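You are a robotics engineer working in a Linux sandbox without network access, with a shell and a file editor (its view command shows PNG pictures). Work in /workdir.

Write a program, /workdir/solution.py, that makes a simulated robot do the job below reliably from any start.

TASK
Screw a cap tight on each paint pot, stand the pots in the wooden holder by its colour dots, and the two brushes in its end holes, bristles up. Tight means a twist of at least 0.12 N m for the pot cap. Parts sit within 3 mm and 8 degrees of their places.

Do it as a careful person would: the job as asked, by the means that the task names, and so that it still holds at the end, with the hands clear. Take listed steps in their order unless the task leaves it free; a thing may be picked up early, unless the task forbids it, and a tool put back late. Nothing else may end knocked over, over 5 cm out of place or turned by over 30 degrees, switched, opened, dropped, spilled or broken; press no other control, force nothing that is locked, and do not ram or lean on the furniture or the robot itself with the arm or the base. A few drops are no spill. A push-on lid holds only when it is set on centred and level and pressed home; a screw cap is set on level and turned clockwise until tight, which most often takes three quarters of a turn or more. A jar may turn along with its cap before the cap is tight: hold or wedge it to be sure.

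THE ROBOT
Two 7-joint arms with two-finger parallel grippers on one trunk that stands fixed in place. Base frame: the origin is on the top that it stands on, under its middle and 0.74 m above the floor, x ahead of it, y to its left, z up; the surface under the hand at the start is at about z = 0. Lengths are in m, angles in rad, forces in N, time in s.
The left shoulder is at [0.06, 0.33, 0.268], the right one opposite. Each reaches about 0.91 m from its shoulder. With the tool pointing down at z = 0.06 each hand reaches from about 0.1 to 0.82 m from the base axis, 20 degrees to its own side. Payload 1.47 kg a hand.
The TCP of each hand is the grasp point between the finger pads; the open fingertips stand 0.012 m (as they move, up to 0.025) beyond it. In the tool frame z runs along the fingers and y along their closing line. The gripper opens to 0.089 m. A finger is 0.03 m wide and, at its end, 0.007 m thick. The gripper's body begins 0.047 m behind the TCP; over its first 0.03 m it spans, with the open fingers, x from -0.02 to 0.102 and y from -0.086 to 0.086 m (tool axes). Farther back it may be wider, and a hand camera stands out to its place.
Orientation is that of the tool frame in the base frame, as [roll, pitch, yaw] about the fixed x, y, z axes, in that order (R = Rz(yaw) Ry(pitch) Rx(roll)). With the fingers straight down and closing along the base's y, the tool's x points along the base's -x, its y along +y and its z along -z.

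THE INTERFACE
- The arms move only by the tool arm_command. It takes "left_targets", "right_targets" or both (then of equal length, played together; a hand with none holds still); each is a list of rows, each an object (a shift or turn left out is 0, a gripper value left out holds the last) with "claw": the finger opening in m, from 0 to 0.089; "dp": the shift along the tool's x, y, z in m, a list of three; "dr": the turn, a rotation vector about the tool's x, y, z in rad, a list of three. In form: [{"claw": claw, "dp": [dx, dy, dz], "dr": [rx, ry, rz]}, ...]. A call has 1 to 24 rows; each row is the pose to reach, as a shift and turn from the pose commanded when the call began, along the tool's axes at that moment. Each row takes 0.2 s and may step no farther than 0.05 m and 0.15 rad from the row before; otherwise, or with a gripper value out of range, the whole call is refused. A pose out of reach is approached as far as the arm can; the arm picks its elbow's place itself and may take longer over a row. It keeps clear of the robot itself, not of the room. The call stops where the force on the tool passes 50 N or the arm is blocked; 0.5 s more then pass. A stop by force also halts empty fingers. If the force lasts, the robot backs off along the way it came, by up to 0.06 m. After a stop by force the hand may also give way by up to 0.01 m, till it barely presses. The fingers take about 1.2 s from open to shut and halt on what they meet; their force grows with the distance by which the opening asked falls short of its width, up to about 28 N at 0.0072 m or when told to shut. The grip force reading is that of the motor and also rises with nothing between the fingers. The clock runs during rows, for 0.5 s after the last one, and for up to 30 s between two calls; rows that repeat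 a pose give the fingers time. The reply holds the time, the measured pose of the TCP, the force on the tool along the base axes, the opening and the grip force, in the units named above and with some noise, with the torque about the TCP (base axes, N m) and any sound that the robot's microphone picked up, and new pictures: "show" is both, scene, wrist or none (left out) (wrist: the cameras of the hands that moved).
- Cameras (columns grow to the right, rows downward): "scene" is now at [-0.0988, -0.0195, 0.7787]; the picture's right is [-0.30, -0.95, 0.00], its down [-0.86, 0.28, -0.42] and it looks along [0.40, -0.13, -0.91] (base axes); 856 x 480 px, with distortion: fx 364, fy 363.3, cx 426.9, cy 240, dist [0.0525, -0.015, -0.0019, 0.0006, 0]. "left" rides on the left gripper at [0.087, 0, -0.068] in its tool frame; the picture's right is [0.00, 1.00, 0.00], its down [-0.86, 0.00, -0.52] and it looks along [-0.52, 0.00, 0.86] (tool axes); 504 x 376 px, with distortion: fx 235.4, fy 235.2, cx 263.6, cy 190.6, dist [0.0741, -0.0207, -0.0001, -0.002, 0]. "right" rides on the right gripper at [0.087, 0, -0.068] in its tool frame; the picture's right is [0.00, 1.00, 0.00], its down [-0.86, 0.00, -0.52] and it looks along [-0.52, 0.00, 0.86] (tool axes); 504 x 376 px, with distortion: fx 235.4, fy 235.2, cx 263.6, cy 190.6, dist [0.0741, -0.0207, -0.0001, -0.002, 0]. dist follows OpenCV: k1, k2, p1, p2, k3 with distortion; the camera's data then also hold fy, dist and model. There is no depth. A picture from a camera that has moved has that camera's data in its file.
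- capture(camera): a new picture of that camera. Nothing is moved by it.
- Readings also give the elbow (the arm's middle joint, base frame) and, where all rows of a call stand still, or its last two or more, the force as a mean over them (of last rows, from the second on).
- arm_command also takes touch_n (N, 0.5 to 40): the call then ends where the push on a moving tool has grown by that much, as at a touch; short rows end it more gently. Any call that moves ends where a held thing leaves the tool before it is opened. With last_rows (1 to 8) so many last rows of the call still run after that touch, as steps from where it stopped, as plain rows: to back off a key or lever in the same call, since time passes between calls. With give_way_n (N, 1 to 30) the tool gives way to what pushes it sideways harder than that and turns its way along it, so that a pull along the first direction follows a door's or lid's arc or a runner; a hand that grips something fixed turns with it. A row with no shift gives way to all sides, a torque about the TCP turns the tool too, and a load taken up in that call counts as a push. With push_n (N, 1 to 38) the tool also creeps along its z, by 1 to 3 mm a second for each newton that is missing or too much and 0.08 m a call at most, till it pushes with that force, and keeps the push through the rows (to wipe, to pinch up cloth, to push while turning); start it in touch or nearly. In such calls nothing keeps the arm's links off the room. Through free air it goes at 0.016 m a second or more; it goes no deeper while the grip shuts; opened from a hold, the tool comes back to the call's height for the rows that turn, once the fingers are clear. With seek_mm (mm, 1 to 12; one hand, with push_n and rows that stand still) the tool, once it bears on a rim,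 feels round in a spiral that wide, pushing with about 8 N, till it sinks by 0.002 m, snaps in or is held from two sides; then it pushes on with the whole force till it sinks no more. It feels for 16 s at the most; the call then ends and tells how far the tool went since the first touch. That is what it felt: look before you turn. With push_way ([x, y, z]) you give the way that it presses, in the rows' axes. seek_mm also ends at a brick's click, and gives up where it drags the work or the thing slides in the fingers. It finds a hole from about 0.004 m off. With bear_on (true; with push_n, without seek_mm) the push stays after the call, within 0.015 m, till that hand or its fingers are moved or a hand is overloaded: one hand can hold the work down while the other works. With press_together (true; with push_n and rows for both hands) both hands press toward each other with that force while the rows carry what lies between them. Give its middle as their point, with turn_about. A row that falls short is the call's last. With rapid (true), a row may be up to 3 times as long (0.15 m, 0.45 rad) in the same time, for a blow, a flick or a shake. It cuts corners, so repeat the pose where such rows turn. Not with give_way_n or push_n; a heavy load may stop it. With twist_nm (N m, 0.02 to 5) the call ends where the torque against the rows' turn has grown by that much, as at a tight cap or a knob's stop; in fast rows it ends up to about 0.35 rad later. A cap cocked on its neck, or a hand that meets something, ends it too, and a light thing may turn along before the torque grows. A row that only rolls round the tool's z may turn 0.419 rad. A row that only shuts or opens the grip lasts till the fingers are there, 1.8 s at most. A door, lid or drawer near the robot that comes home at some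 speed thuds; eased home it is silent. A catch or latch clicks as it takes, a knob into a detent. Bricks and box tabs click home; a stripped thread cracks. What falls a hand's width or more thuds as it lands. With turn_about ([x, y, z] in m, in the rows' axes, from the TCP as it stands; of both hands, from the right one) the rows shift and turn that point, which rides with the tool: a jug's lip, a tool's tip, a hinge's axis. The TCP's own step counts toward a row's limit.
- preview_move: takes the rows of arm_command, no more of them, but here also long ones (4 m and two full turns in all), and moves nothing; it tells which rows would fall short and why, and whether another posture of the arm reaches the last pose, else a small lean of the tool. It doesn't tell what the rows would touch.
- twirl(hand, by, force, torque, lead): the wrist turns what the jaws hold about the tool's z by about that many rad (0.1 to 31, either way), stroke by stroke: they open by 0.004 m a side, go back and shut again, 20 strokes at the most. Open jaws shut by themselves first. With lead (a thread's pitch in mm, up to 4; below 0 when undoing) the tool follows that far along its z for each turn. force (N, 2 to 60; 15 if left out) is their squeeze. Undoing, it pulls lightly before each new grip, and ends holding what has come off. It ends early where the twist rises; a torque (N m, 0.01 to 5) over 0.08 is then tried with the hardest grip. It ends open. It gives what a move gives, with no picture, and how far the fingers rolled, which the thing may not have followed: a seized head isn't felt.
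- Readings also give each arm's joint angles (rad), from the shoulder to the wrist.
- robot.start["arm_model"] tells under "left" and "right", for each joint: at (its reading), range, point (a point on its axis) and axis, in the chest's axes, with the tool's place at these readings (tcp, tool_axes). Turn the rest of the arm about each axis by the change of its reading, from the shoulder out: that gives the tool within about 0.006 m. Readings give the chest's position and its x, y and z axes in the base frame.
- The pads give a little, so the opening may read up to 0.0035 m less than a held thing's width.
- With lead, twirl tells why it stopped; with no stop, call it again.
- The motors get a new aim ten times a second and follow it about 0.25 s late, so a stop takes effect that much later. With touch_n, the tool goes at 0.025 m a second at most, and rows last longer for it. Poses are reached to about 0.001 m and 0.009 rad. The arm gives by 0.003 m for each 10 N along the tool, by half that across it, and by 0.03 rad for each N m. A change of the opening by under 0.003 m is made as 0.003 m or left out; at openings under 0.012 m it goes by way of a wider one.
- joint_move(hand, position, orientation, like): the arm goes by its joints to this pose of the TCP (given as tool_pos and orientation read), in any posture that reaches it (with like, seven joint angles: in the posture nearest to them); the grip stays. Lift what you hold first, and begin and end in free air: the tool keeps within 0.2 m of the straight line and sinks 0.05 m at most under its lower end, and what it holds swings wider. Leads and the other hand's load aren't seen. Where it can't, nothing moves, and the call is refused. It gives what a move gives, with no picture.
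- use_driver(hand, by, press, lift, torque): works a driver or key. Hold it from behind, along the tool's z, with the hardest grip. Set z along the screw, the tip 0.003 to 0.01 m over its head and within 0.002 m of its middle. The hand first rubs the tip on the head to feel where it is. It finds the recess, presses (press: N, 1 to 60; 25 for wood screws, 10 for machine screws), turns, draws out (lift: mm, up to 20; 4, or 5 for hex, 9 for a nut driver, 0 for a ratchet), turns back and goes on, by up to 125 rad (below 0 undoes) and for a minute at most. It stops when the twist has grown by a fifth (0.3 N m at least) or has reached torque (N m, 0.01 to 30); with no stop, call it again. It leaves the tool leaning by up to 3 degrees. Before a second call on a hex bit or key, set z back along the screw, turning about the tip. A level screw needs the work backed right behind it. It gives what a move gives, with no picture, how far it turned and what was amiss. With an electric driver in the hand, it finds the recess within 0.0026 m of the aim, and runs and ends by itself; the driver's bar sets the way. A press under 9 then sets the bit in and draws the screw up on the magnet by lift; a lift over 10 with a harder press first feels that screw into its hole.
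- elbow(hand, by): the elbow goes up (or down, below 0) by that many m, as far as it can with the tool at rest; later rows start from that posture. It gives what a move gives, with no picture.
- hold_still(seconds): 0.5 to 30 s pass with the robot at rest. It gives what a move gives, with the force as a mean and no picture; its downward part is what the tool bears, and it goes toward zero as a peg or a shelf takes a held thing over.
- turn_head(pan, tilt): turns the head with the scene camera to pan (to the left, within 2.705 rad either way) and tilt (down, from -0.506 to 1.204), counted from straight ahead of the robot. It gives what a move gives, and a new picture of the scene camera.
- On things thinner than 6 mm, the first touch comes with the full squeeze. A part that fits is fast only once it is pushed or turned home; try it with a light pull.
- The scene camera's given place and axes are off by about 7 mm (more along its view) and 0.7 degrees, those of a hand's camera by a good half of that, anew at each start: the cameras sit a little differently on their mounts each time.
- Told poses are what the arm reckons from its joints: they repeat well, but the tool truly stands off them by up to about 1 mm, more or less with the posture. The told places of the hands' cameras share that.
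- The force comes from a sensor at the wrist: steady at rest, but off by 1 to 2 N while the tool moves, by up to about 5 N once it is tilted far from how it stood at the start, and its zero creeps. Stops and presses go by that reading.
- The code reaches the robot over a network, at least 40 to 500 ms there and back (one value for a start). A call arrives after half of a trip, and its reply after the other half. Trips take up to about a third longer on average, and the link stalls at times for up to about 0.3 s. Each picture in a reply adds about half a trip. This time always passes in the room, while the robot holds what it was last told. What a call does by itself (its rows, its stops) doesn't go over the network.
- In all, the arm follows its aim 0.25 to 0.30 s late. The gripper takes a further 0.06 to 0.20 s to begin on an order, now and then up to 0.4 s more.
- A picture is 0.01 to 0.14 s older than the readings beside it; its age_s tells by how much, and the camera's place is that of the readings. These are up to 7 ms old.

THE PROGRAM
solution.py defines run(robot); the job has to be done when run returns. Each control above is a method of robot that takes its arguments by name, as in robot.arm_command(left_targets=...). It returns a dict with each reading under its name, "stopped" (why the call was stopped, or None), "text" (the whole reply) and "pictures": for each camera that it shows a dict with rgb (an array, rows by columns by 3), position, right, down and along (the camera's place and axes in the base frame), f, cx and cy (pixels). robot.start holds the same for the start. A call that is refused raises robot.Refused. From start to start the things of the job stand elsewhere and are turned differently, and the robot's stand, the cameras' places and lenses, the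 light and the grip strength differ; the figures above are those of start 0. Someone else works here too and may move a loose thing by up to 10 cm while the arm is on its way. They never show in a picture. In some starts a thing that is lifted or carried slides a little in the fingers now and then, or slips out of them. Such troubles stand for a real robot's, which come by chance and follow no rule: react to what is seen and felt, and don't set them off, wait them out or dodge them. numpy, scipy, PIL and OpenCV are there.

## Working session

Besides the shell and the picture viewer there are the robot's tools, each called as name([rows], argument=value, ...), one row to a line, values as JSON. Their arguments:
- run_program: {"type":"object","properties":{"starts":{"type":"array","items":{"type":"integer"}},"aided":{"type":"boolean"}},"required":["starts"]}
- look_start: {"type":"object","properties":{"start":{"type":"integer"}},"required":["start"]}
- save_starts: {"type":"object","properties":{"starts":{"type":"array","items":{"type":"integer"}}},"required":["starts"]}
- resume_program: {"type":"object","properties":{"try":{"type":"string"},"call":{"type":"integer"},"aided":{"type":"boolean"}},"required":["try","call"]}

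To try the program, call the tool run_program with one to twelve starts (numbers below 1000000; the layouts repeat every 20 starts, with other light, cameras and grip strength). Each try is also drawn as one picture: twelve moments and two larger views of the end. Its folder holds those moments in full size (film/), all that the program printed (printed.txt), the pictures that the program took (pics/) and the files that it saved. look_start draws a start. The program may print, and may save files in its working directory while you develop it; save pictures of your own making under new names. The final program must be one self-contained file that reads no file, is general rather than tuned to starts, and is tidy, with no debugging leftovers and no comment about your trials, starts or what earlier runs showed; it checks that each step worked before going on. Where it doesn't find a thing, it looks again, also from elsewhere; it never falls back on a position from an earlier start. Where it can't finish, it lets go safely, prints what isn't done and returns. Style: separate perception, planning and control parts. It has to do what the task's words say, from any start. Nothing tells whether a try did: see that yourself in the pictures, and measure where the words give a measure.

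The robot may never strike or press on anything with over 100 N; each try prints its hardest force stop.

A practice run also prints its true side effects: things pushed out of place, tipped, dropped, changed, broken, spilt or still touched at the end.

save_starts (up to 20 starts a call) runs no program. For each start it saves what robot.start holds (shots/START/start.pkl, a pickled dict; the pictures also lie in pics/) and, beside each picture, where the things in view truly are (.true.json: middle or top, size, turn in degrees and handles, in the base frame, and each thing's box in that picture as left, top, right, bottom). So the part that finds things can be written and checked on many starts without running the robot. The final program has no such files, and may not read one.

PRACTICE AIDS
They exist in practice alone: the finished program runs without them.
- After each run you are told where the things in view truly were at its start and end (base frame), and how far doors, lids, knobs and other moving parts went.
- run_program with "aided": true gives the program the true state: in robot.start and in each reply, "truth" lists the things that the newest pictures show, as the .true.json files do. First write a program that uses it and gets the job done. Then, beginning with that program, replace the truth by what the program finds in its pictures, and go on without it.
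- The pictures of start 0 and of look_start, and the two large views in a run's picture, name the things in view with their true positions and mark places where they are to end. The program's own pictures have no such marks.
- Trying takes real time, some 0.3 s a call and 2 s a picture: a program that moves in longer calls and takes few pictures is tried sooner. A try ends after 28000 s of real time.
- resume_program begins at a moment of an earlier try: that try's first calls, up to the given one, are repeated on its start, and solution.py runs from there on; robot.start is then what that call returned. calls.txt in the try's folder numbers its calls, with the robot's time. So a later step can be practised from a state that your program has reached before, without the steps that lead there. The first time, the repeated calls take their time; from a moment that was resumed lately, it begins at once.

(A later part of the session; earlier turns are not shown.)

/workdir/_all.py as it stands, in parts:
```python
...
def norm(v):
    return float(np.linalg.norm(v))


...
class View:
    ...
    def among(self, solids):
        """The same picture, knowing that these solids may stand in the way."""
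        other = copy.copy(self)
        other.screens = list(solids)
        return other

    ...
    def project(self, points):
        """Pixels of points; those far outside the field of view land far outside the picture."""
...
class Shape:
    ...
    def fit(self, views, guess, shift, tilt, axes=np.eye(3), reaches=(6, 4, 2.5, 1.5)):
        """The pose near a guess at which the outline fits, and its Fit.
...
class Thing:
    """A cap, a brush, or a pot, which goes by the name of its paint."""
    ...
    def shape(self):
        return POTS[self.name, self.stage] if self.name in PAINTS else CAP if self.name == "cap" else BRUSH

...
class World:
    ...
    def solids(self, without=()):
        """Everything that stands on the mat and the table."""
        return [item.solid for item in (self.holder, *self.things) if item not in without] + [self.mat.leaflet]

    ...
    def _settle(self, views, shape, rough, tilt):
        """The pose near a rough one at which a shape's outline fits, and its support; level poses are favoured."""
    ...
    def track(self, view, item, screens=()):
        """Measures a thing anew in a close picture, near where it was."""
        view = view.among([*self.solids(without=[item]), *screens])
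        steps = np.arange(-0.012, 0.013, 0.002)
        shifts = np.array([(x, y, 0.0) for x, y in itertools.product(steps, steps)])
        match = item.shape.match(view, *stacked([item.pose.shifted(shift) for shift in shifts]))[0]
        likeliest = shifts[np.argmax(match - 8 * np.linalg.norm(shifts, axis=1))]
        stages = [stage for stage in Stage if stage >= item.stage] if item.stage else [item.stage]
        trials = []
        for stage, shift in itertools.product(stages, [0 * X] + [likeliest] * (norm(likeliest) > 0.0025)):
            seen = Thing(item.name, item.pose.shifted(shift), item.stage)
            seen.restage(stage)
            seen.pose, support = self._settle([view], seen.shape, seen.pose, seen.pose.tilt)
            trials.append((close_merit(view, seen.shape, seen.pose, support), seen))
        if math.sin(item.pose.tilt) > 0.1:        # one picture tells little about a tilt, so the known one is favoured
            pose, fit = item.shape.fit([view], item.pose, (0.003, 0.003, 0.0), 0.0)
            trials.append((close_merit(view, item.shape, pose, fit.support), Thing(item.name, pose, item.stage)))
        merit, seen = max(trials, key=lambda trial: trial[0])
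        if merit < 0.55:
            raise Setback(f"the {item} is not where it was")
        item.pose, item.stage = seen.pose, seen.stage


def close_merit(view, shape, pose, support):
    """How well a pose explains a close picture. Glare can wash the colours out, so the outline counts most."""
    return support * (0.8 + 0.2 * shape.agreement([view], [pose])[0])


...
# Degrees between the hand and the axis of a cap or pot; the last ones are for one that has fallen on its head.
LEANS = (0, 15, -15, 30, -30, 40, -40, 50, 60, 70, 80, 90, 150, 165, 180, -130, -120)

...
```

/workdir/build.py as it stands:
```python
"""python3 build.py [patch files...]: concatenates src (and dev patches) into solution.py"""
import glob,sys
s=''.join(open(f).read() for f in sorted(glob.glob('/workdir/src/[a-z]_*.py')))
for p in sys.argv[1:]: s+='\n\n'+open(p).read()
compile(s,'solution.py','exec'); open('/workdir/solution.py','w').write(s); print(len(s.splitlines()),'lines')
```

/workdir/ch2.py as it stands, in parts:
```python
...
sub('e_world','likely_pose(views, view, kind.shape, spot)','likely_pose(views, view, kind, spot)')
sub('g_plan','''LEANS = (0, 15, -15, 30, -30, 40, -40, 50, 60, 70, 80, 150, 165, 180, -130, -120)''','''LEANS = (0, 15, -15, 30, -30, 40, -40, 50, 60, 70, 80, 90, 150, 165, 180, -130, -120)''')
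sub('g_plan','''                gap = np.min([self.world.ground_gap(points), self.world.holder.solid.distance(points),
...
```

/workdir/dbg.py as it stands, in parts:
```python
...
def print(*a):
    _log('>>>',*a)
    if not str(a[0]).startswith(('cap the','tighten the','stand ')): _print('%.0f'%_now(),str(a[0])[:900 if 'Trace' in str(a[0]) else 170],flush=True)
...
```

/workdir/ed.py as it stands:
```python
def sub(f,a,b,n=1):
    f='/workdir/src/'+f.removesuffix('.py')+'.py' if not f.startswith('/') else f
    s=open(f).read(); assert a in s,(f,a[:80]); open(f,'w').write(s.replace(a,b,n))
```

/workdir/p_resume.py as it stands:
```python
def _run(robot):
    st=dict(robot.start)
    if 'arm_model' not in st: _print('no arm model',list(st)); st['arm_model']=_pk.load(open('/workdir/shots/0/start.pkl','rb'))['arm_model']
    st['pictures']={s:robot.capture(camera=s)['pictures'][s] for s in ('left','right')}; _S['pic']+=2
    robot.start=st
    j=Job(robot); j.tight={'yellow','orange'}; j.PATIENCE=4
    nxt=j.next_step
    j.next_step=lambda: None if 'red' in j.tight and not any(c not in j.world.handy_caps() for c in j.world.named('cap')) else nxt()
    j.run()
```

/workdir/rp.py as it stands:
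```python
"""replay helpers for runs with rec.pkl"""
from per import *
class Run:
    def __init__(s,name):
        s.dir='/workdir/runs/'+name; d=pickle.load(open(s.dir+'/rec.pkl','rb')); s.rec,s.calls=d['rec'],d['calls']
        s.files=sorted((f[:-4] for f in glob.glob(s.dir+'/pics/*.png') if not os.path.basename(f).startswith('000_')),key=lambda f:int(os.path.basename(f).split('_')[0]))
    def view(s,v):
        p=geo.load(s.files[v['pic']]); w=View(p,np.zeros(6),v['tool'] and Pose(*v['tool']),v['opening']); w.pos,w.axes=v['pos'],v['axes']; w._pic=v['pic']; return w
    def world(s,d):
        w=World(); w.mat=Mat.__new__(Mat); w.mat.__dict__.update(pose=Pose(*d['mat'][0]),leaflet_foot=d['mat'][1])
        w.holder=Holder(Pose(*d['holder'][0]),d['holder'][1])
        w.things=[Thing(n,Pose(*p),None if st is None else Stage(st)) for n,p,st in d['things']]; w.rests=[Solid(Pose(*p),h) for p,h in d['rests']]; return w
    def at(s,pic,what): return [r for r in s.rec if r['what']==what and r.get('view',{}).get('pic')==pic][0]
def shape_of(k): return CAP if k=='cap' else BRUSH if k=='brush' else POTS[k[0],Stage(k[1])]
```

```bash
cd /workdir && cat t_flip2.py | head -50; cat t_all.py | head -60; cat dbg.py
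```

```text
from t_plan import *
from multiprocessing import Pool
import io,contextlib
def job(a):
    n,kind,pos,tilt,az=a; o=io.StringIO()
    with contextlib.redirect_stdout(o):
        w,P,arms=setup(n); H=w.holder.pose.pos
        for c in w.named('cap')[:5]: w.things.remove(c)
        th=Thing('cap') if kind=='cap' else Thing('red',stage=Stage.SCREWED)
        axis=turn(math.radians(az)*UP)@turn(math.radians(tilt)*Y)@UP
        th.pose=Pose.along(np.array([H[0]+pos[0],H[1]+pos[1],MAT_TOP+th.shape.reach_down(axis)]),axis); w.things.append(th)
        print(a)
        for k in range(3):
            if th.pose.tilt<0.7: break
            home(P,arms); t0=time.process_time()
            try: seat=P.relay(th)
            except Setback: print('   NO RELAY %.0f s'%(time.process_time()-t0)); break
            print('   relay %.0f s'%(time.process_time()-t0),np.array(seat.axis),end='')
            try: xfer(w,P,arms,th,seat,False)
            except Setback as e: print('   SETBACK',e); break
    return o.getvalue()
if __name__=='__main__':
    J=[(15,'cap',(-0.09,0.0),180,0),(15,'cap',(0.06,0.16),180,0),(0,'cap',(-0.09,-0.12),180,0),(0,'pot',(-0.09,0.1),180,0)]+[(15,'cap',(-0.09,0.05),90,az) for az in (0,90,180,270)]+[(0,'pot',(-0.09,0.05),90,az) for az in (0,90,180,270)]
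    with Pool(2) as p: print(''.join(p.map(job,J,1)))
"""replays all surveys of the given runs; prints what differs from the truth"""
from rp import *
from multiprocessing import Pool
def one(job):
    name,k=job; R=Run(name); r=[r for r in R.rec if r['what']=='take_stock'][k]
    w=R.world(r['world']); V=[R.view(v) for v in r['views']]; t0=time.process_time(); w.take_stock(V); dt=time.process_time()-t0
    out=[]
    caps=[q[2]['truth'] for q in R.calls[max(0,r['n']-40):r['n']] if q[2].get('truth')][-len(V):]
    full=[T for T in caps if sum('paint pot' in x['name'] for x in T)==6]
    for t in w.things:
        key={'cap':'cap','brush':'brush'}.get(t.name,'paint pot'); c=t.pose.pos+((0.02195-t.shape.length/2)*t.pose.z if t.stage is not None else 0)
        T=[x for q in caps for x in q if key in x['name']]
        if t.name in PAINTS and full: T=[[x for x in full[-1] if key in x['name']][list(PAINTS).index(t.name)]]
        x=min(T,key=lambda x:norm(c-x['centre']))
        if norm(c-x['centre'])>0.0035 or abs(np.degrees(t.pose.tilt)-x['tilt'])>6: out.append('%s %s %s t%.0f err %s %s'%(t,t.stage,t.pose.pos*1e3,np.degrees(t.pose.tilt),(c-x['centre'])*1e3,x['tilt']))
    return name,k,len(V),dt,w.missing(),out
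if __name__=='__main__':
    jobs=[(n,k) for n in sys.argv[1:] for k in range(sum(r['what']=='take_stock' for r in Run(n).rec))]
    with Pool(2) as p: res=p.map(one,jobs,1)
    for n,k,nv,dt,miss,out in res:
        if miss or out: print(n,k,nv,'MISSING' if miss else '',out)
    print(len(res),'surveys, mean %.1f s'%np.mean([r[3] for r in res]))
# ---- dev patch
import time as _t, traceback as _tb, pickle as _pk
np.set_printoptions(precision=1,suppress=True,linewidth=200)
_S={'rig':None,'truth':None,'n':0,'depth':0,'pic':-1,'rec':[],'calls':[]}
def _now(): return _S['rig'].reading['time'] if _S['rig'] else 0
_F=[]
def _log(*a):
    if not _F: _F.append(open('log.txt','w'))
    _print('%6.1f #%d'%(_now(),_S['n']),'  '*_S['depth'],*a,flush=True,file=_F[0])
import builtins as _b
_print=_b.print
def print(*a):
    _log('>>>',*a)
    if not str(a[0]).startswith(('cap the','tighten the','stand ')): _print('%.0f'%_now(),str(a[0])[:900 if 'Trace' in str(a[0]) else 170],flush=True)
_call=Rig.call
def _c(self,control,**k):
    _S['rig']=self; r=_call(self,control,**k); _S['n']+=1
    if control in('capture','turn_head'): _S['pic']+=1
    if r.get('truth'): _S['truth']=r['truth']
    _S['calls'].append((control,_S['pic'],{x:y for x,y in r.items() if x not in('pictures','text') and (x!='truth' or control=='capture')}))
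    if r.get('stopped') and 'changed by as' not in r['stopped']: _log('stop',control,r['stopped'][:150])
    if 'out of reach' in r['text']: _log('TEXT',r['text'][:400].replace('\n',' | '))
    for l in r['text'].split('\n'):
        if any(w in l for w in('sound','heard','thud','crack','click')): _log('SOUND',l[:150])
    return r
Rig.call=_c
def _err(th,pose=None):
    pose=pose or th.pose
    if not _S['truth']: return ''
    key={'cap':'cap','brush':'brush'}.get(th.name,'paint pot'); c=pose.pos
    if th.name in PAINTS: c=pose.pos+(0.02195-th.shape.length/2)*pose.z
    T=[x for x in _S['truth'] if key in x['name']]
    if not T: return 'no truth'
    x=min(T,key=lambda x:norm(np.array(x['centre'])-c)); s='err %s tilt %s'%((c-np.array(x['centre']))*1e3,x.get('tilt'))
    C=[y for y in _S['truth'] if 'cap' in y['name'] and norm(np.subtract(y['centre'],x['centre']))<0.03]
    return s+(' capz %.0f'%(1e3*norm(np.subtract(C[0]['centre'],x['centre']))) if th.stage and C else '')
def _th(t): return '%s%s %s t%.0f %s'%(t,'' if t.stage is None else int(t.stage),t.pose.pos*1e3,np.degrees(t.pose.tilt),_err(t))
def _rd(r): return f"{r.side[0]} {r.tool.pos*1e3} az{math.degrees(azimuth_of(r.tool.axes[:,0])):.0f} tilt{180-math.degrees(r.tool.tilt):.0f} c{r.cost:.2f} o{r.opening*1e3:.0f} q{r.joints}"
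def _wrap(cls,name,before=None,after=None):
    f=getattr(cls,name)
    def g(self,*a,**k):
        if before: _log(name,before(self,*a,**k))
        _S['depth']+=bool(before)
        try: r=f(self,*a,**k)
        finally: _S['depth']-=bool(before)
        if after: _log(name+':',after(self,r,*a,**k))
        return r
    setattr(cls,name,g)
def _P(p): return (p.pos,p.axes)
def _V(v): return dict(pic=v._pic,pos=v.pos,axes=v.axes,tool=v.tool and _P(v.tool),opening=v.opening)
def _T(t): return (t.name,_P(t.pose),t.stage and int(t.stage)) if t.stage!=0 else (t.name,_P(t.pose),0)
def _W(w): return dict(mat=(_P(w.mat.pose),w.mat.leaflet_foot),holder=(_P(w.holder.pose),w.holder.paints),things=[_T(t) for t in w.things],rests=[(_P(s.pose),s.half) for s in w.rests])
_vi=View.__init__
def _vinit(self,*a,**k): _vi(self,*a,**k); self._pic=_S['pic']
View.__init__=_vinit
def _record(cls,name,f):
    o=getattr(cls,name)
    def g(self,*a): _S['rec'].append(dict(what=name,n=_S['n'],truth=_S['truth'],**f(self,*a))); return o(self,*a)
    setattr(cls,name,g)
_record(World,'track',lambda w,v,it,sc=():dict(view=_V(v),world=_W(w),item=w.things.index(it) if isinstance(it,Thing) else None,screens=[(_P(s.pose),s.half) for s in sc]))
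_record(World,'track_holder',lambda w,v,spot,sc:dict(view=_V(v),world=_W(w),spot=spot,screens=[(_P(s.pose),s.half) for s in sc]))
_record(World,'take_stock',lambda w,vs:dict(views=[_V(v) for v in vs],world=_W(w)))
_giv=grip_in_view
def grip_in_view(view,shape,grip,measured):
    _S['rec'].append(dict(what='grip',n=_S['n'],truth=_S['truth'],view=_V(view),grip=_P(grip),measured=measured,shape='cap' if shape is CAP else 'brush' if shape is BRUSH else [(k[0],int(k[1])) for k,s in POTS.items() if s is shape][0]))
    g=_giv(view,shape,grip,measured)
    if norm(g.pos-grip.pos)>0.002 or angle_between(g.z,grip.z)>0.07: _log('SLID',(g.pos-grip.pos)*1e3,'%.0f deg'%np.degrees(angle_between(g.z,grip.z)))
    if g is grip and not measured: _log('UNSEEN')
    return g
def _stock(w,r,*a): return 'holder %s %.1f\n'%(w.holder.pose.pos*1e3,np.degrees(azimuth_of(w.holder.pose.axes[:,0])))+'\n'.join('         '+_th(t) for t in w.things)
_wrap(World,'take_stock',None,_stock)
_wrap(World,'track',None,lambda w,r,v,it,*a:'p%d '%v._pic+(_th(it) if isinstance(it,Thing) else 'holder %s %.2f'%(it.pose.pos*1e3,np.degrees(azimuth_of(it.pose.axes[:,0])))))
_wrap(World,'track_holder',None,lambda w,r,v,*a:'p%d %s %.2f'%(v._pic,w.holder.pose.pos*1e3,np.degrees(azimuth_of(w.holder.pose.axes[:,0]))))
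_wrap(Worker,'_calibrate',None,lambda w,r,*a:'mounts %s %s %s mat %s %.3f'%(w.arms['left'].mount*1e3,w.arms['right'].mount*1e3,w.rig.scene_mount*1e3,w.world.mat.pose.pos*1e3,w.world.mat.leaflet_foot))
_wrap(Worker,'travel',lambda w,r,g=None:_rd(r))
_wrap(Worker,'check_load',None,lambda w,r,arm:'p%d grip %s z %s %s'%(r._pic,arm.load.grip.pos*1e3,np.degrees(arm.load.grip.z),_th(arm.load.thing)))
_wrap(Arm,'clasp',None,lambda a,r,s:'%s %.4f tool %s'%(a.side,a.opening,a.tool.pos*1e3))
_wrap(Worker,'lower',None,lambda w,r,arm,seat,n:'%s off %s'%(r,(np.array(_S['calls'][-1 if r else -2][2][arm.side+'_tool_pos'])-w.seated_tool(arm,seat).pos)*1e3))
_wrap(Worker,'feel_in',None,lambda w,r,arm,seat:'%s off %s'%(r,(arm.tool.pos-w.seated_tool(arm,seat).pos)*1e3))
_tw=Arm.twist_about
_TW=[]
def _twa(self,p): r=_tw(self,p); _TW.append(r); return r
Arm.twist_about=_twa
def _tws(*a):
    x=np.reshape(_TW,(-1,2))*[1,-1]; x=(x-x[0])*100; _TW.clear(); return ' '.join('%.0f/%.0f'%tuple(p) for p in x[1:])
_wrap(Worker,'tighten',None,_tws)
for _n in ('survey','run_down','recover','set_aside','unload','withdraw'):
    _wrap(Worker,_n,lambda *a,**k:'')
_run=run
def run(robot):
    t=_t.process_time()
    try: _run(robot)
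    except Exception: print(_tb.format_exc())
    _log('cpu %.1f'%(_t.process_time()-t))
    _pk.dump(dict(rec=_S['rec'],calls=_S['calls']),open('rec.pkl','wb'))
```

```bash
cd /workdir && cat src/h_arm.py; cat src/a_base.py | head -80
```

```text
# ======================================================================================
# Control
# ======================================================================================


@dataclass
class Load:
    """A thing in a hand: its pose in the tool's frame, and the place that it was taken from."""
    thing: Thing
    grip: Pose
    origin: Seat
    measured: bool = False   # whether a picture has shown the grip yet


def rows_along(poses, step, angle=0.13):
    """Evenly spaced poses along a path, without its first."""
    rows = [max(norm(b.pos - a.pos) / step, turn_between(a, b) / angle) + 1e-9 for a, b in zip(poses, poses[1:])]
    marks = np.r_[0.0, np.cumsum(rows)]
    places = np.interp(np.linspace(0, marks[-1], math.ceil(marks[-1]) + 1)[1:], marks, range(len(poses)))
    legs = np.minimum(places.astype(int), len(poses) - 2)
    return [between(poses[leg], poses[leg + 1], place - leg) for leg, place in zip(legs, places)]


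class Rig:
    """The robot's controls and its latest readings."""

    def __init__(self, robot):
        self.robot, self.reading = robot, robot.start
        self.arms = {side: Arm(self, side) for side in OUTWARD}
        self.scene_mount = np.zeros(6)

    def call(self, control, **arguments):
        try:
            reply = getattr(self.robot, control)(**arguments)
        except self.robot.Refused as refusal:
            raise Setback(f"{control} was refused: {refusal}") from refusal
        if "left_tool_pos" in reply:
            self.reading = reply
        return reply

    def look(self):
        return View(self.call("capture", camera="scene")["pictures"]["scene"], self.scene_mount)


class Arm:
    """One arm with its hand and camera. `aim` is the pose last commanded."""

    def __init__(self, rig, side):
        self.rig, self.side = rig, side
        self.aim = self.tool
        self.load, self.shut = None, False
        self.mount = np.zeros(6)
        self._tool_from_camera = self._camera(rig.reading["pictures"][side]).inverse() @ self.tool

    def _read(self, name):
        return np.array(self.rig.reading[f"{self.side}_{name}"], float)

    @staticmethod
    def _camera(picture):
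        axes = Rotation.from_matrix(np.array([picture[k] for k in ("right", "down", "along")]).T).as_matrix()
        return Pose(np.array(picture["position"], float), axes)

    @property
    def tool(self):
        return Pose(self._read("tool_pos"), Rotation.from_euler("xyz", self._read("orientation")).as_matrix())

    @property
    def joints(self):
        return self._read("joint angles")

    @property
    def opening(self):
        return float(self._read("grip_width"))

    def twist_about(self, point):
        """The torque on the tool about the vertical through a point."""
        return float((self._read("moment") + np.cross(self.tool.pos - point, self._read("wrist_force")))[2])

    def look(self):
        picture = self.rig.call("capture", camera=self.side)["pictures"][self.side]
        return View(picture, self.mount, self._camera(picture) @ self._tool_from_camera, self.opening)

    def command(self, rows, **options):
        return self.rig.call("arm_command", **{f"{self.side}_targets": rows}, **options)

    def follow(self, poses, **options):
        """Plays poses, one a row. Returns False if a touch or a twist, asked for in the options, ended it."""
        while poses:
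            batch = [poses[0], *itertools.takewhile(lambda pose: turn_between(self.aim, pose) < 2.9, poses[1:24])]
            steps = [self.aim.inverse() @ pose for pose in batch]
            rows = [{"dp": step.pos.tolist(), "dr": turn_of(step.axes).tolist()} for step in steps]
            reply = self.command(rows, **options)
            self.aim, poses = batch[-1], poses[len(batch):]
            if not self._arrived(reply, bool(options)):
                return False
        return True

    def _arrived(self, reply, may_stop):
        stopped = reply["stopped"]
        short = "out of reach" in reply["text"] or norm(self.tool.pos - self.aim.pos) > 0.012
        if stopped or short:
            self.aim = self.tool
        if self.load and not self.holds(self.load.thing.shape):
            raise Setback(f"the {self.load.thing} slipped out of the fingers")
        if "left the tool" in (stopped or ""):
            raise Setback(f"what the {self.side} hand held has slipped")
        if (stopped and not may_stop) or (short and not stopped):
            raise Setback(f"the {self.side} arm did not get there: {stopped or 'out of reach'}")
        return not stopped

    def move(self, *poses, step=0.035, **options):
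        """Goes along straight lines."""
        return self.follow(rows_along([self.aim, *poses], step), **options)

    def corrected(self, goal):
        """The aim that brings the tool to a goal if it stays as far off its aim as it is now."""
        return goal @ (self.tool.inverse() @ self.aim)

    def jump(self, goal, joints):
        """Goes by the joints, into this posture."""
        reply = self.rig.call("joint_move", hand=self.side, position=goal.pos.tolist(), like=joints.tolist(),
                              orientation=Rotation.from_matrix(goal.axes).as_euler("xyz").tolist())
        self.aim = goal
        self._arrived(reply, False)

    def feel_down(self):
        """Presses lightly downward and feels round for a hole."""
        self.command([{}, {}], push_n=6.0, seek_mm=4.0, push_way=(-self.tool.axes[2]).tolist())
        self.aim = self.tool

    def hang(self):
        """How far the fingertips, or what they hold, reach under the TCP."""
        points = hand_spheres(self.opening)[:-len(HAND_BODY)]
        if self.load:
            points = np.r_[points, load_spheres(self.load.thing.shape, self.load.grip)]
        return float(-np.min(points[:, :3] @ self.tool.axes[2]))

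    def open(self, opening):
        self.load, self.shut = None, False
        if abs(self.opening - opening) > 0.002:
            self.command([{"claw": float(min(opening, WIDE_OPEN))}])

    def holds(self, shape):
        return -0.0035 < self.opening - shape.width < 0.002

    def clasp(self, shape):
        self.shut = True
        self.command([{"claw": 0.0}])
        if self.opening > shape.width + 0.002:
            self.command([{}, {}])
        if not self.holds(shape):
            raise Setback(f"the {self.side} fingers shut to {self.opening:.4f} m, not on what was meant")
"""Paint set: cap the six pots, stand them in the holder by colour, stand the brushes in its end holes.

Parts of this file:
  geometry    small helpers and the sizes of the kit and of the hand
  perception  pictures -> places of the mat, holder, pots, caps and brushes
  planning    arm kinematics, clearances, choice of hand, grasp and path
  control     motion of one arm; the skills; the job
Lengths are in m, angles in rad, all in the robot's base frame unless said otherwise.
"""
import copy
import itertools
import math
from collections import Counter
from contextlib import suppress
from dataclasses import dataclass, field, replace
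from enum import IntEnum
from functools import partial

import cv2
import numpy as np
from scipy.optimize import linear_sum_assignment
from scipy.spatial.transform import Rotation

# ======================================================================================
# Geometry
# ======================================================================================

X, Y, UP = np.eye(3)

MAT_TOP = 0.009
MAT_SIZE = np.array([0.53, 0.56])
LEAFLET_WIDTH, LEAFLET_TOP, LEAFLET_LEAN = 0.42, 0.274, math.radians(29)
HOLDER_SIZE = np.array([0.068, 0.330, 0.024])
HOLDER_TOP = MAT_TOP + HOLDER_SIZE[2]
HOLE_DEPTH = 0.018
# Middles of the holder's marks, from the middle of its top; its x points from the dots to the sockets.
SOCKETS = np.array([[0.007, 0.042 * (2.5 - i), 0.0] for i in range(6)])
DOTS = SOCKETS - [0.0295, 0.0, 0.0]
END_HOLES = np.array([[0.007, 0.148, 0.0], [0.007, -0.148, 0.0]])
REST_HEIGHT = 0.0247        # of a brush's axis, on its two blocks
NECK_DEPTH = 0.0065         # how far a cap goes over the neck before its thread bears
THREAD_LEAD = 0.003 / math.tau
FINGER_HALF_WIDTH = 0.015
WIDE_OPEN = 0.088


class Setback(Exception):
    """A step did not go as planned; the job looks at everything again and goes on from there."""


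def unit(v):
    v = np.asarray(v, float)
    return v / (np.linalg.norm(v, axis=-1, keepdims=True) + 1e-12)


def norm(v):
    return float(np.linalg.norm(v))


def wrap(angle):
    return (angle + math.pi) % math.tau - math.pi


def turn(vector):
    """Rotation matrix of a rotation vector."""
    return cv2.Rodrigues(np.asarray(vector, float))[0]


def turn_of(matrix):
    """Rotation vector of a rotation matrix."""
    return Rotation.from_matrix(matrix).as_rotvec()


def heading(azimuth):
    return np.array([math.cos(azimuth), math.sin(azimuth), 0.0])


def azimuth_of(v):
    return math.atan2(v[1], v[0])
```

```bash
cd /workdir && cat ed.py && python3 - <<'E'
from ed import sub
sub('g_plan',"60, 70, 80, 90, 150,","60, 70, 80, 150,")
sub('e_world',"trials.append((close_merit(view, item.shape, pose, fit.support), Thing(item.name, pose, item.stage)))",
"merit = close_merit(view, item.shape, pose, fit.support)\n            trials.append((merit + 0.05, Thing(item.name, pose, item.stage)))")
E
python3 build.py && time timeout 550 python3 t_flip2.py | cut -c1-200
```

```text
def sub(f,a,b,n=1):
    f='/workdir/src/'+f.removesuffix('.py')+'.py' if not f.startswith('/') else f
    s=open(f).read(); assert a in s,(f,a[:80]); open(f,'w').write(s.replace(a,b,n))
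2179 lines
(15, 'cap', (-0.09, 0.0), 180, 0)
   relay 8 s [0.38 0.92 0.  ]  cap [267. -25.] t180 l az-105 tilt60 c4.10 o52 Jh0.17 g [-11.    0.   21.4] -> l az-113 tilt30 c0.59 o46 Jh0.17  1.8s
   relay 1 s [0. 0. 1.]  cap [242.  55.] t90 r az68 tilt30 c4.25 o52 Jh0.17 g [-11.   -0.   22.9] -> r az105 tilt60 c2.07 o46 Jh0.17  1.1s
(15, 'cap', (0.06, 0.16), 180, 0)
   relay 30 s [-0. -0. -1.]  cap [417. 135.] t180 l az0 tilt0 c0.31 o52 Jh0.17 g [ 0.   0.  19.9] -> l az-30 tilt0 c0.00 o46 h0.10  0.5s
   relay 6 s [0.92 0.38 0.  ]  cap [262.  35.] t180 r az105 tilt60 c4.08 o52 Jh0.17 g [-11.    0.   21.4] -> r az-158 tilt30 c0.82 o46 Jh0.17  1.9s
   relay 3 s [0.42 0.24 0.88]  cap [252. -45.] t90 l az23 tilt20 c2.96 o52 Jh0.17 g [-11.    0.   21.4] -> l az50 tilt52 c1.30 o46 Jh0.17  0.8s
(0, 'cap', (-0.09, -0.12), 180, 0)
   relay 14 s [-0.38  0.92  0.  ]  cap [ 217. -245.] t180 l az-105 tilt60 c4.37 o52 Jh0.17 g [-11.    0.   21.4] -> l az-68 tilt30 c0.98 o46 Jh0.18  1.5s
   relay 5 s [0.   0.48 0.88]  cap [202. -65.] t90 r az112 tilt20 c2.48 o52 Jh0.17 g [-11.    0.   21.4] -> r az97 tilt43 c0.85 o46 Jh0.17  0.9s
(0, 'pot', (-0.09, 0.1), 180, 0)
   relay 34 s [-0.38 -0.92  0.  ]  red pot [217. -25.] t180 l az-105 tilt60 c4.87 o52 Jh0.17 g [ 3.42 -0.   13.08] -> l az67 tilt30 c1.05 o46 h0.10  1.8s
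   relay 1 s [0. 0. 1.]  red pot [182.  55.] t90 l az-121 tilt33 c2.82 o52 Jh0.17 g [-6.42 -0.   28.23] -> l az-150 tilt60 c1.65 o46 Jh0.17  1.2s
(15, 'cap', (-0.09, 0.05), 90, 0)
   relay 3 s [0.42 0.24 0.88]  cap [267.  25.] t90 l az0 tilt20 c3.30 o52 Jh0.17 g [-11.    0.   21.4] -> l az50 tilt52 c1.19 o46 Jh0.17  0.8s
(15, 'cap', (-0.09, 0.05), 90, 90)
   relay 1 s [0. 0. 1.]  cap [267.  25.] t90 r az90 tilt30 c4.18 o52 Jh0.17 g [-11.    0.   22.9] -> r az105 tilt60 c2.09 o46 Jh0.17  1.2s
(15, 'cap', (-0.09, 0.05), 90, 180)
   relay 4 s [0.42 0.24 0.88]  cap [267.  25.] t90 r az180 tilt20 c3.22 o52 Jh0.17 g [-11.   -0.   21.4] -> r az50 tilt52 c1.17 o46 Jh0.17  0.9s
(15, 'cap', (-0.09, 0.05), 90, 270)
   relay 1 s [0. 0. 1.]  cap [267.  25.] t90 r az-90 tilt30 c4.14 o52 Jh0.17 g [-11.    0.   22.9] -> r az105 tilt60 c2.09 o46 h0.11  1.2s
(0, 'pot', (-0.09, 0.05), 90, 0)
   relay 1 s [0. 0. 1.]  red pot [217. -75.] t90 l az0 tilt20 c2.98 o52 Jh0.17 g [-15.65   0.    21.09] -> l az-165 tilt70 c2.23 o46 Jh0.17  1.3s
(0, 'pot', (-0.09, 0.05), 90, 90)
   relay 1 s [0. 0. 1.]  red pot [217. -75.] t90 r az90 tilt40 c2.23 o52 Jh0.17 g [-12.75   0.    28.1 ] -> r az135 tilt50 c1.19 o46 Jh0.17  1.6s
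(0, 'pot', (-0.09, 0.05), 90, 180)
   relay 3 s [0.92 0.38 0.  ]  red pot [217. -75.] t90 l az180 tilt10 c0.66 o52 Jh0.17 g [-16.4    0.    18.29] -> l az22 tilt10 c0.23 o46 h0.11  0.4s
   relay 1 s [0. 0. 1.]  red pot [192.  35.] t90 l az23 tilt30 c2.59 o52 Jh0.17 g [-14.42  -0.    23.73] -> l az-135 tilt60 c1.62 o46 h0.10  1.2s
(0, 'pot', (-0.09, 0.05), 90, 270)
   relay 1 s [0. 0. 1.]  red pot [217. -75.] t90 l az-90 tilt20 c2.97 o52 Jh0.17 g [-15.65   0.    21.09] -> l az-165 tilt70 c2.23 o46 Jh0.17  1.6s

real	1m13.969s
user	2m20.877s
sys	0m0.412s
```

```bash
cd /workdir && python3 build.py dbg.py p_resume.py && ls runs | tail -8; sed -n 195,205p runs/028_start215/calls.txt | cut -c1-160
```

```text
2287 lines
025_start122
026_start5
027_start203
027_start204
027_start210
027_start215
028_start215
029_start215
195 335.0 s joint_move
196 336.0 s arm_command
197 337.2 s arm_command
198 337.3 s capture
199 340.3 s arm_command
200 341.2 s arm_command
201 344.2 s joint_move
202 344.3 s capture
203 347.4 s joint_move
204 347.4 s capture
205 349.4 s joint_move
```

resume_program(try="028_start215", call=201, aided=true)

```text
start 215: the program ran to its end; ended at 687 s after 192 calls; force stops 0; side effects: none; picture: runs/030_start215/film.png
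truly, at the start (base frame, m): paint pot middle [0.459, -0.059, 0.031], turned -90.0 degrees; paint pot middle [0.47, 0.147, 0.031], turned -141.0 degrees; paint pot middle [0.488, -0.197, 0.031], turned -164.0 degrees; paint pot middle [0.459, 0.009, 0.031], turned -80.0 degrees; paint pot middle [0.486, -0.133, 0.031], turned 122.0 degrees; paint pot middle [0.459, 0.078, 0.031], turned -74.0 degrees; chubby brush middle [0.358, 0.21, 0.025], turned -90.0 degrees; chubby brush middle [0.358, -0.26, 0.025], turned -90.0 degrees; pot cap middle [0.227, 0.179, 0.016], turned 131.0 degrees; pot cap middle [0.193, 0.097, 0.014], turned 89.0 degrees; pot cap middle [0.286, 0.046, 0.016], turned -51.0 degrees; pot cap middle [0.231, -0.044, 0.016], turned -177.0 degrees; pot cap middle [0.188, -0.105, 0.013], turned -59.0 degrees; pot cap middle [0.219, -0.234, 0.016], turned 76.0 degrees; paints leaflet middle [0.621, -0.025, 0.142], turned -90.0 degrees; paint holder middle [0.357, -0.025, 0.021], turned -90.0 degrees
truly, at the end (base frame, m): paint pot middle [0.463, -0.057, 0.031], turned -60.0 degrees; paint pot middle [0.466, 0.15, 0.031], turned -127.0 degrees; paint pot middle [0.499, -0.201, 0.031], turned 76.0 degrees; paint pot middle [0.491, -0.023, 0.031], turned -79.0 degrees; paint pot middle [0.486, -0.133, 0.031], turned 122.0 degrees; paint pot middle [0.459, 0.078, 0.031], turned -74.0 degrees; chubby brush middle [0.358, 0.21, 0.025], turned -90.0 degrees; chubby brush middle [0.358, -0.26, 0.025], turned -90.0 degrees; pot cap middle [0.466, 0.15, 0.049], turned -86.0 degrees; pot cap middle [0.193, 0.097, 0.014], turned 89.0 degrees; pot cap middle [0.286, 0.046, 0.016], turned -51.0 degrees; pot cap middle [0.463, -0.057, 0.049], turned 3.0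 degrees; pot cap middle [0.499, -0.201, 0.049], turned 71.0 degrees; pot cap middle [0.266, -0.038, 0.016], turned 111.0 degrees; blue tape gun middle [0.313, 0.677, 0.029], turned 5.0 degrees
376 lay a fallen or cocked cap flat
687 not done: cap the pink pot; tighten the pink pot; cap the blue pot; tighten the blue pot; cap the brown pot; tighten the brown pot; stand the yellow pot in the holder; st
```

```bash
cd /workdir; ls runs | tail -3; grep -v -e 'travel' runs/030_start215/log.txt | cut -c1-190 | head -90
```

```text
028_start215
029_start215
030_start215
   0.0 #0  survey 
 376.3 #27    _calibrate: mounts [-2.   2.8 -0.5 -2.  -4.   4.6] [-1.1  6.4  6.2 -5.3 -0.2  0.4] [ 2.7 -2.1 -9.9 -0.7  2.9 10. ] mat [462.5 -24.2   9. ] 0.063
 376.3 #27    take_stock: holder [356.9 -24.4  33. ] 0.3
         yellow pot4 [462.7 -55.8  32.2] t0 err [-0.3  1.2 -0. ] tilt 0 capz 18
         orange pot4 [465.9 151.2  32.2] t0 err [-0.1  1.2 -0. ] tilt 0 capz 18
         blue pot0 [ 486.3 -132.1   31. ] t0 err [ 0.3  0.9 -0. ] tilt 0
         pink pot0 [490.2 -22.1  31. ] t0 err [-0.8  0.9 -0. ] tilt 0
         brown pot0 [458.5  78.3  31. ] t0 err [-0.5  0.3 -0. ] tilt 0
         red pot0 [ 490.4 -196.5   31. ] t0 err [ 0.4  0.5 -0. ] tilt 0
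         cap [ 489.2 -194.2   51.8] t19 err [ 0.2  0.8 -0.2] tilt 19
         brush [ 357.6 -259.2   24.7] t90 err [-0.4  0.8 -0.3] tilt 90
         brush [356.2 210.8  24.7] t90 err [-1.8  0.8 -0.3] tilt 90
         cap [ 188.7 -104.6   12.7] t23 err [ 0.7  0.4 -0.3] tilt 22
         cap [192.8  98.1  14. ] t31 err [-0.2  1.1  0. ] tilt 31
         cap [285.2  46.5  15.5] t0 err [-0.8  0.5 -0.5] tilt 0
 376.3 #27  >>> lay a fallen or cocked cap flat
 376.3 #27  set_aside 
 403.6 #33    track: p11 cap [ 489.6 -194.7   51.8] t19 err [ 0.6  0.3 -0.2] tilt 19
 409.4 #36    clasp: right 0.0340 tool [ 486.1 -188.8   70.8]
 410.6 #38    UNSEEN
 410.6 #38    check_load: p12 grip [-0.1  0.  20.2] z [ -0.3  -0.  -57.3] cap [ 484. -183.   92.] t19 err [-2.  5. -5.] tilt 2
 413.3 #40    check_load: p13 grip [-0.1  0.  20.2] z [ -0.3  -0.  -57.3] cap [263.4 -34.6  38.4] t0 err [-3.6  5.4 -3.6] tilt 22
 415.6 #41    lower: True off [0.2 0.5 2.4]
 417.9 #43  survey 
 444.8 #63    take_stock: holder [356.9 -24.2  33. ] 0.3
         yellow pot4 [462.7 -55.7  32.1] t0 err [-0.3  1.3 -0.1] tilt 0 capz 18
         orange pot4 [465.5 151.1  32.1] t0 err [-0.5  1.1 -0.1] tilt 0 capz 18
         blue pot0 [ 486.3 -132.1   31. ] t0 err [ 0.3  0.9 -0. ] tilt 0
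         red pot0 [ 493.4 -199.3   30.9] t0 err [ 0.4  0.7 -0.1] tilt 0
         pink pot0 [490.3 -22.1  31. ] t0 err [-0.7  0.9 -0. ] tilt 0
         brown pot0 [458.5  78.1  31. ] t0 err [-0.5  0.1 -0. ] tilt 0
         brush [ 357.5 -259.2   24.7] t90 err [-0.5  0.8 -0.3] tilt 90
         brush [356.5 210.3  25.9] t90 err [-1.5  0.3  0.9] tilt 90
         cap [266.7 -37.4  15.5] t0 err [ 0.7  0.6 -0.5] tilt 0
         cap [ 188.7 -104.5   12.4] t22 err [ 0.7  0.5 -0.6] tilt 22
         cap [193.   97.8  14.5] t31 err [0.  0.8 0.5] tilt 31
         cap [285.3  46.6  15.5] t0 err [-0.7  0.6 -0.5] tilt 0
 444.8 #63  >>> cap the red pot
 444.8 #63  set_aside 
 479.5 #68    track: p23 cap [ 188.9 -105.1   11.3] t31 err [ 0.9 -0.1 -1.7] tilt 22
 486.8 #71    clasp: left 0.0340 tool [ 178.4 -105.4   32.1]
 488.0 #73    check_load: p24 grip [-10.5  -0.3  20.8] z [ 28.8   0.1 -49.5] cap [ 186.8 -104.6   51.6] t31 err [-1.2  0.4 -1.4] tilt 22
 491.3 #75    check_load: p25 grip [-10.5  -0.3  20.8] z [ 28.8   0.1 -49.5] cap [ 261.1 -125.6   40.8] t0 err [-1.9 -0.6 -1.2] tilt 8
 493.7 #76    lower: True off [ 0.5 -0.2  0.6]
 506.2 #84  track: p26 cap [ 262.7 -124.2   15.5] t0 err [ 0.7  0.8 -0.5] tilt 0
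 512.0 #87  clasp: right 0.0340 tool [ 262.9 -124.2   35. ]
 513.2 #89  check_load: p27 grip [-0.4 -0.6 19.2] z [ -0.1  -0.  -57.3] cap [ 263.2 -125.2   55.5] t0 err [ 0.2 -0.2 -0.5] tilt 0
 515.7 #91  check_load: p28 grip [-0.4 -0.6 19.2] z [ -0.1  -0.  -57.3] cap [ 494.4 -199.8   80.8] t0 err [ 0.4  0.2 -0.2] tilt 0
 515.7 #91  track: p28 red pot0 [ 493.7 -199.6   31. ] t0 err [ 0.7  0.4 -0. ] tilt 0
 517.4 #93  check_load: p29 grip [-0.4 -0.7 19.2] z [ -0.1  -0.1 -57.3] cap [ 494.1 -199.5   63.5] t0 err [ 0.1  0.5 -0.5] tilt 0
 517.4 #93  track: p29 red pot0 [ 493.7 -199.9   30.9] t0 err [ 0.7  0.1 -0.1] tilt 0
 519.4 #94  lower: True off [0.8 0.  0.6]
 521.9 #96  >>> tighten the red pot
 521.9 #96  run_down 
 527.9 #101    track: p30 red pot1 [ 495.5 -200.2   34.1] t0 err [ 0.5  0.8 -0. ] tilt 0 capz 22
 532.4 #104    clasp: right 0.0340 tool [ 495.2 -199.8   68.4]
 544.5 #112    track: p31 red pot1 [ 495.6 -199.3   34.1] t0 err [ 0.6  0.7 -0.1] tilt 0 capz 21
 549.0 #115    clasp: right 0.0340 tool [ 495.3 -199.5   68.5]
 561.5 #123    track: p32 red pot2 [ 496.5 -199.1   33.4] t0 err [ 0.5  0.9 -0.1] tilt 0 capz 20
 565.8 #126    clasp: right 0.0345 tool [ 496.2 -198.7   66.9]
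 578.2 #134    track: p33 red pot3 [ 499.5 -200.8   32.8] t0 err [ 0.5  0.2 -0. ] tilt 0 capz 20
 582.6 #137    clasp: right 0.0345 tool [ 498.8 -201.2   66.3]
 588.3 #141  check_load: p34 grip [ 0.9 -0.5 31.9] z [ -0.3  -0.3 -57.3] red pot4 [ 500.  -200.4   73.1] t0 err [1.  0.6 0.9] tilt 0 capz 18
 595.8 #145  check_load: p35 grip [ 0.9 -0.5 31.9] z [ -0.3  -0.3 -57.3] red pot4 [272.  -48.7 182.5] t1 err [1.  0.3 1.3] tilt 1 capz 19
 601.8 #148  clasp: left 0.0315 tool [271.7 -36.  171.5]
 617.7 #157  clasp: right 0.0340 tool [271.5 -49.1 214. ]
 623.0 #161  tighten: 0/2 3/2 2/9 1/10 1/4 3/4 4/1 0/5 7/8 17/19 22/26 42/45
 633.4 #166  check_load: p36 grip [-0.6 -0.5 32.6] z [ -1.2  -0.2 -57.3] red pot4 [ 498.7 -198.4   56.2] t1 err [-0.3  1.6 -0. ] tilt 0 capz 18
 636.3 #167  lower: True off [ 0.2  0.7 -0. ]
 639.5 #169  survey 
 666.4 #189    take_stock: holder [356.9 -24.3  33. ] 0.2
         yellow pot4 [462.5 -55.8  32.2] t0 err [-0.5  1.2 -0. ] tilt 0 capz 18
         red pot4 [ 499.2 -200.1   32.1] t0 err [ 0.2  0.9 -0.1] tilt 0 capz 18
         blue pot0 [ 486.2 -132.1   31. ] t0 err [ 0.2  0.9 -0. ] tilt 0
         orange pot4 [465.5 151.   32.1] t0 err [-0.5  1.  -0.1] tilt 0 capz 18
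         pink pot0 [490.3 -22.1  31. ] t0 err [-0.7  0.9 -0. ] tilt 0
         brown pot0 [458.6  78.1  31. ] t0 err [-0.4  0.1 -0. ] tilt 0
         brush [ 357.4 -259.2   24.7] t90 err [-0.6  0.8 -0.3] tilt 90
         brush [356.8 211.5  24.7] t90 err [-1.2  1.5 -0.3] tilt 90
         cap [266.5 -37.4  15.5] t0 err [ 0.5  0.6 -0.5] tilt 0
         cap [285.5  46.7  15.5] t0 err [-0.5  0.7 -0.5] tilt 0
         cap [193.   97.9  14.4] t31 err [0.  0.9 0.4] tilt 31
 666.4 #189  recover 
 666.4 #189    withdraw 
 666.4 #189    withdraw 
 687.3 #190  >>> not done: cap the pink pot; tighten the pink pot; cap the blue pot; tighten the blue pot; cap the brown pot; tighten the brown pot; stand the yellow pot in the holder; stand
 687.3 #190  cpu 80.2
```

```bash
cd /workdir && cat rp.py | head -40; cat t_rp.py | head -50
```

```text
"""replay helpers for runs with rec.pkl"""
from per import *
class Run:
    def __init__(s,name):
        s.dir='/workdir/runs/'+name; d=pickle.load(open(s.dir+'/rec.pkl','rb')); s.rec,s.calls=d['rec'],d['calls']
        s.files=sorted((f[:-4] for f in glob.glob(s.dir+'/pics/*.png') if not os.path.basename(f).startswith('000_')),key=lambda f:int(os.path.basename(f).split('_')[0]))
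    def view(s,v):
        p=geo.load(s.files[v['pic']]); w=View(p,np.zeros(6),v['tool'] and Pose(*v['tool']),v['opening']); w.pos,w.axes=v['pos'],v['axes']; w._pic=v['pic']; return w
    def world(s,d):
        w=World(); w.mat=Mat.__new__(Mat); w.mat.__dict__.update(pose=Pose(*d['mat'][0]),leaflet_foot=d['mat'][1])
        w.holder=Holder(Pose(*d['holder'][0]),d['holder'][1])
        w.things=[Thing(n,Pose(*p),None if st is None else Stage(st)) for n,p,st in d['things']]; w.rests=[Solid(Pose(*p),h) for p,h in d['rests']]; return w
    def at(s,pic,what): return [r for r in s.rec if r['what']==what and r.get('view',{}).get('pic')==pic][0]
def shape_of(k): return CAP if k=='cap' else BRUSH if k=='brush' else POTS[k[0],Stage(k[1])]
"""python3 t_rp.py track|grip [shift mm] runs... : replays the close looks"""
from rp import *
from multiprocessing import Pool
what=sys.argv[1]; PERT=float(sys.argv[2]); names=sys.argv[3:]
def truth_of(name,shape,pose,truth):
    key={'cap':'cap','brush':'brush'}.get(name,'paint pot'); c=pose.pos
    if name in PAINTS: c=pose.pos+(0.02195-shape.length/2)*pose.z
    T=[x for x in truth if key in x['name']]
    if not T: return None
    x=min(T,key=lambda x:norm(np.array(x['centre'])-c))
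    C=[y for y in truth if 'cap' in y['name'] and norm(np.subtract(y['centre'],x['centre']))<0.03]
    return (c-x['centre'])*1e3,x.get('tilt'),(1e3*norm(np.subtract(C[0]['centre'],x['centre'])) if C and name in PAINTS else 0)
def old_stage(st,name): return st if st!=2 or not name.startswith('017') else (1 if what=='track' else 4)
def one(name):
    R=Run(name); out=[]; last=None; rng=np.random.default_rng(1)
    for r in R.rec:
        if r['what']=='track' and r['item'] is not None and not r['screens']: last=None
        if r['what']!=what or r.get('item',0) is None: continue
        if (name=='017_start9' and 47<r['view']['pic']<55) or (name,r['view']['pic']) in (('017_start9',97),('017_start9',98),('017_start22',79),('017_start22',80),('017_start22',81)): continue
        v=R.view(r['view']); t0=time.process_time()
        if what=='track':
            r['world']['things']=[(n,p,old_stage(s,name)) for n,p,s in r['world']['things']]
            w=R.world(r['world']); t=w.things[r['item']]; t.pose=t.pose.shifted(PERT*1e-3*heading(rng.uniform(0,6.28)))
            try: w.track(v,t,[Solid(Pose(*p),h,True) for p,h in r['screens']]); ok=True
            except Setback as e: ok=False
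            e=truth_of(t.name,t.shape,t.pose,r['truth']); out.append((name,v._pic,t.name,t.stage and int(t.stage),ok,np.degrees(t.pose.tilt),e,time.process_time()-t0))
        else:
            k=r['shape']; k=k if isinstance(k,str) else (k[0],old_stage(k[1],name)); sh=shape_of(k); g0=Pose(*r['grip']); a=rng.uniform(0,6.28)
            g1=g0.shifted(PERT*1e-3*np.array([np.cos(a),0,np.sin(a)])) if PERT>=0 else g0.turned(np.radians(PERT)*np.sign(np.cos(a))*Y,g0.pos+sh.held.mean()*g0.z)
            meas=r.get('measured',last is not None and last[0]==k and last[1]); g=grip_in_view(v,sh,g1,meas); last=(k,True); P=v.tool@g; nm=k if isinstance(k,str) else k[0]
            e=truth_of(nm,sh,P,r['truth']); nm2=nm; out.append((name,v._pic,nm,None,norm(g.pos-g0.pos)<0.002 and angle_between(g.z,g0.z)<0.05,np.degrees(P.tilt),e,time.process_time()-t0))
    return out
if __name__=='__main__':
    with Pool(2) as p: res=sum(p.map(one,names),[])
    bad=0
    for n,p,nm,st,ok,tilt,e,dt in res:
        if e is None: continue
        if not ok or norm(e[0][:2])>2.2 or abs(e[0][2])>2 or abs(tilt-e[1])>3.5:
            bad+=1
            if bad<=int(os.environ.get('N',30)): print(n,p,nm,st,'' if ok else 'FAIL/CHANGED','t%.0f'%tilt,e[0],'true tilt',e[1],'capz %.0f'%e[2])
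    for kind in ('cap','brush','pot'):
        E=np.array([r[6][0] for r in res if r[6] and (r[2]==kind or (kind=='pot' and r[2] in PAINTS))])
        if len(E): print(kind,len(E),'rms',np.sqrt((E**2).mean(0)))
    print('bad',bad,'of',len(res),'time %.2f'%np.mean([r[7] for r in res]))
    if what=='track': print(sorted(Counter((r[3],round(r[6][2])) for r in res if r[3] and r[6]).items()))
    else: print('changed',Counter(r[2] if r[2] not in PAINTS else 'pot' for r in res if not r[4]))
```

```bash
cd /workdir && python3 build.py && cat > t_tk.py <<'E'
from rp import *
R=Run(sys.argv[1]); r=R.at(int(sys.argv[2]),'track'); w=R.world(r['world']); t=w.things[r['item']]; v=R.view(r['view'])
view=v.among(w.solids(without=[t]))
print(t.pose.pos*1e3,np.degrees(t.pose.tilt),t.pose.z)
pose,fit=t.shape.fit([view],t.pose,(0.003,0.003,0.0),0.0); print('known',pose.pos*1e3,fit.support,close_merit(view,t.shape,pose,fit.support))
pose,s=w._settle([view],t.shape,t.pose,t.pose.tilt); print('settle',pose.pos*1e3,np.degrees(pose.tilt),pose.z,s,close_merit(view,t.shape,pose,s))
print([x for x in r['truth'] if 'cap' in x['name'] and norm(np.subtract(x['centre'],t.pose.pos))<0.01])
import cv2
im=cv2.imread(R.files[r['view']['pic']]+'.png'); c=v.project(t.pose.pos[None])[0].astype(int)
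crop=cv2.resize(im[max(0,c[1]-50):c[1]+50,max(0,c[0]-50):c[0]+50],None,fx=6,fy=6,interpolation=cv2.INTER_CUBIC); cv2.imwrite('m.png',crop)
E
python3 t_tk.py 030_start215 23
```

```text
2179 lines
[ 188.74 -104.5    12.41] 22.369111330534935 [-0.38  0.03  0.92]
known [ 187.14 -105.42   12.41] 0.8 0.7938171167835066
settle [ 188.94 -105.08   11.26] 30.58711605713233 [-0.51 -0.02  0.86] 0.9 0.8996815686905282
[{'name': 'pot cap', 'centre': [0.188, -0.105, 0.013], 'size': [0.034, 0.034, 0.013], 'yaw': -59.0, 'tilt': 22, 'foot_top_z': [-0.002, 0.028]}]
```

View /workdir/m.png

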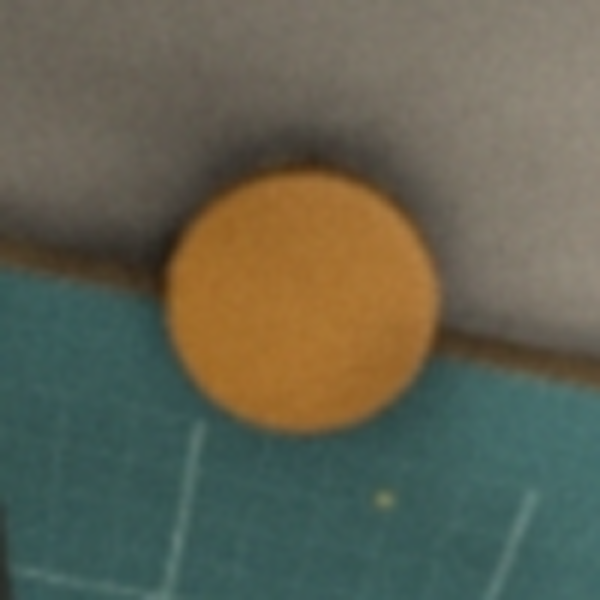

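```bash
cd /workdir && sed -i 's/(0.003,0.003,0.0),0.0); print/(0.003,0.003,float(sys.argv[3])),0.0); print/' t_tk.py && for z in 0.001 0.002; do python3 t_tk.py 030_start215 23 $z | head -3;  python3 t_tk.py 028_start215 108 $z | head -4; done
```

```text
[ 188.74 -104.5    12.41] 22.369111330534935 [-0.38  0.03  0.92]
known [ 187.07 -105.42   12.51] 0.8 0.7937855896261038
settle [ 188.94 -105.08   11.26] 30.58711605713233 [-0.51 -0.02  0.86] 0.9 0.8996815686905282
[ 188.47 -104.37   13.01] 22.796820417072116 [-0.39  0.01  0.92]
known [ 186.93 -105.45   12.72] 0.8714285714285714 0.863608864326351
settle [ 188.9  -105.26   11.45] 30.947207807091946 [-0.51 -0.02  0.86] 0.9 0.8992535332816698
[{'name': 'pot cap', 'centre': [0.188, -0.105, 0.013], 'size': [0.034, 0.034, 0.013], 'yaw': -59.0, 'tilt': 22, 'foot_top_z': [-0.002, 0.028]}]
[ 188.74 -104.5    12.41] 22.369111330534935 [-0.38  0.03  0.92]
known [ 187.04 -105.42   12.54] 0.8 0.7936701606882663
settle [ 188.94 -105.08   11.26] 30.58711605713233 [-0.51 -0.02  0.86] 0.9 0.8996815686905282
[ 188.47 -104.37   13.01] 22.796820417072116 [-0.39  0.01  0.92]
known [ 187.   -105.45   12.63] 0.8714285714285714 0.8637206547644084
settle [ 188.9  -105.26   11.45] 30.947207807091946 [-0.51 -0.02  0.86] 0.9 0.8992535332816698
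[{'name': 'pot cap', 'centre': [0.188, -0.105, 0.013], 'size': [0.034, 0.034, 0.013], 'yaw': -59.0, 'tilt': 22, 'foot_top_z': [-0.002, 0.028]}]
```

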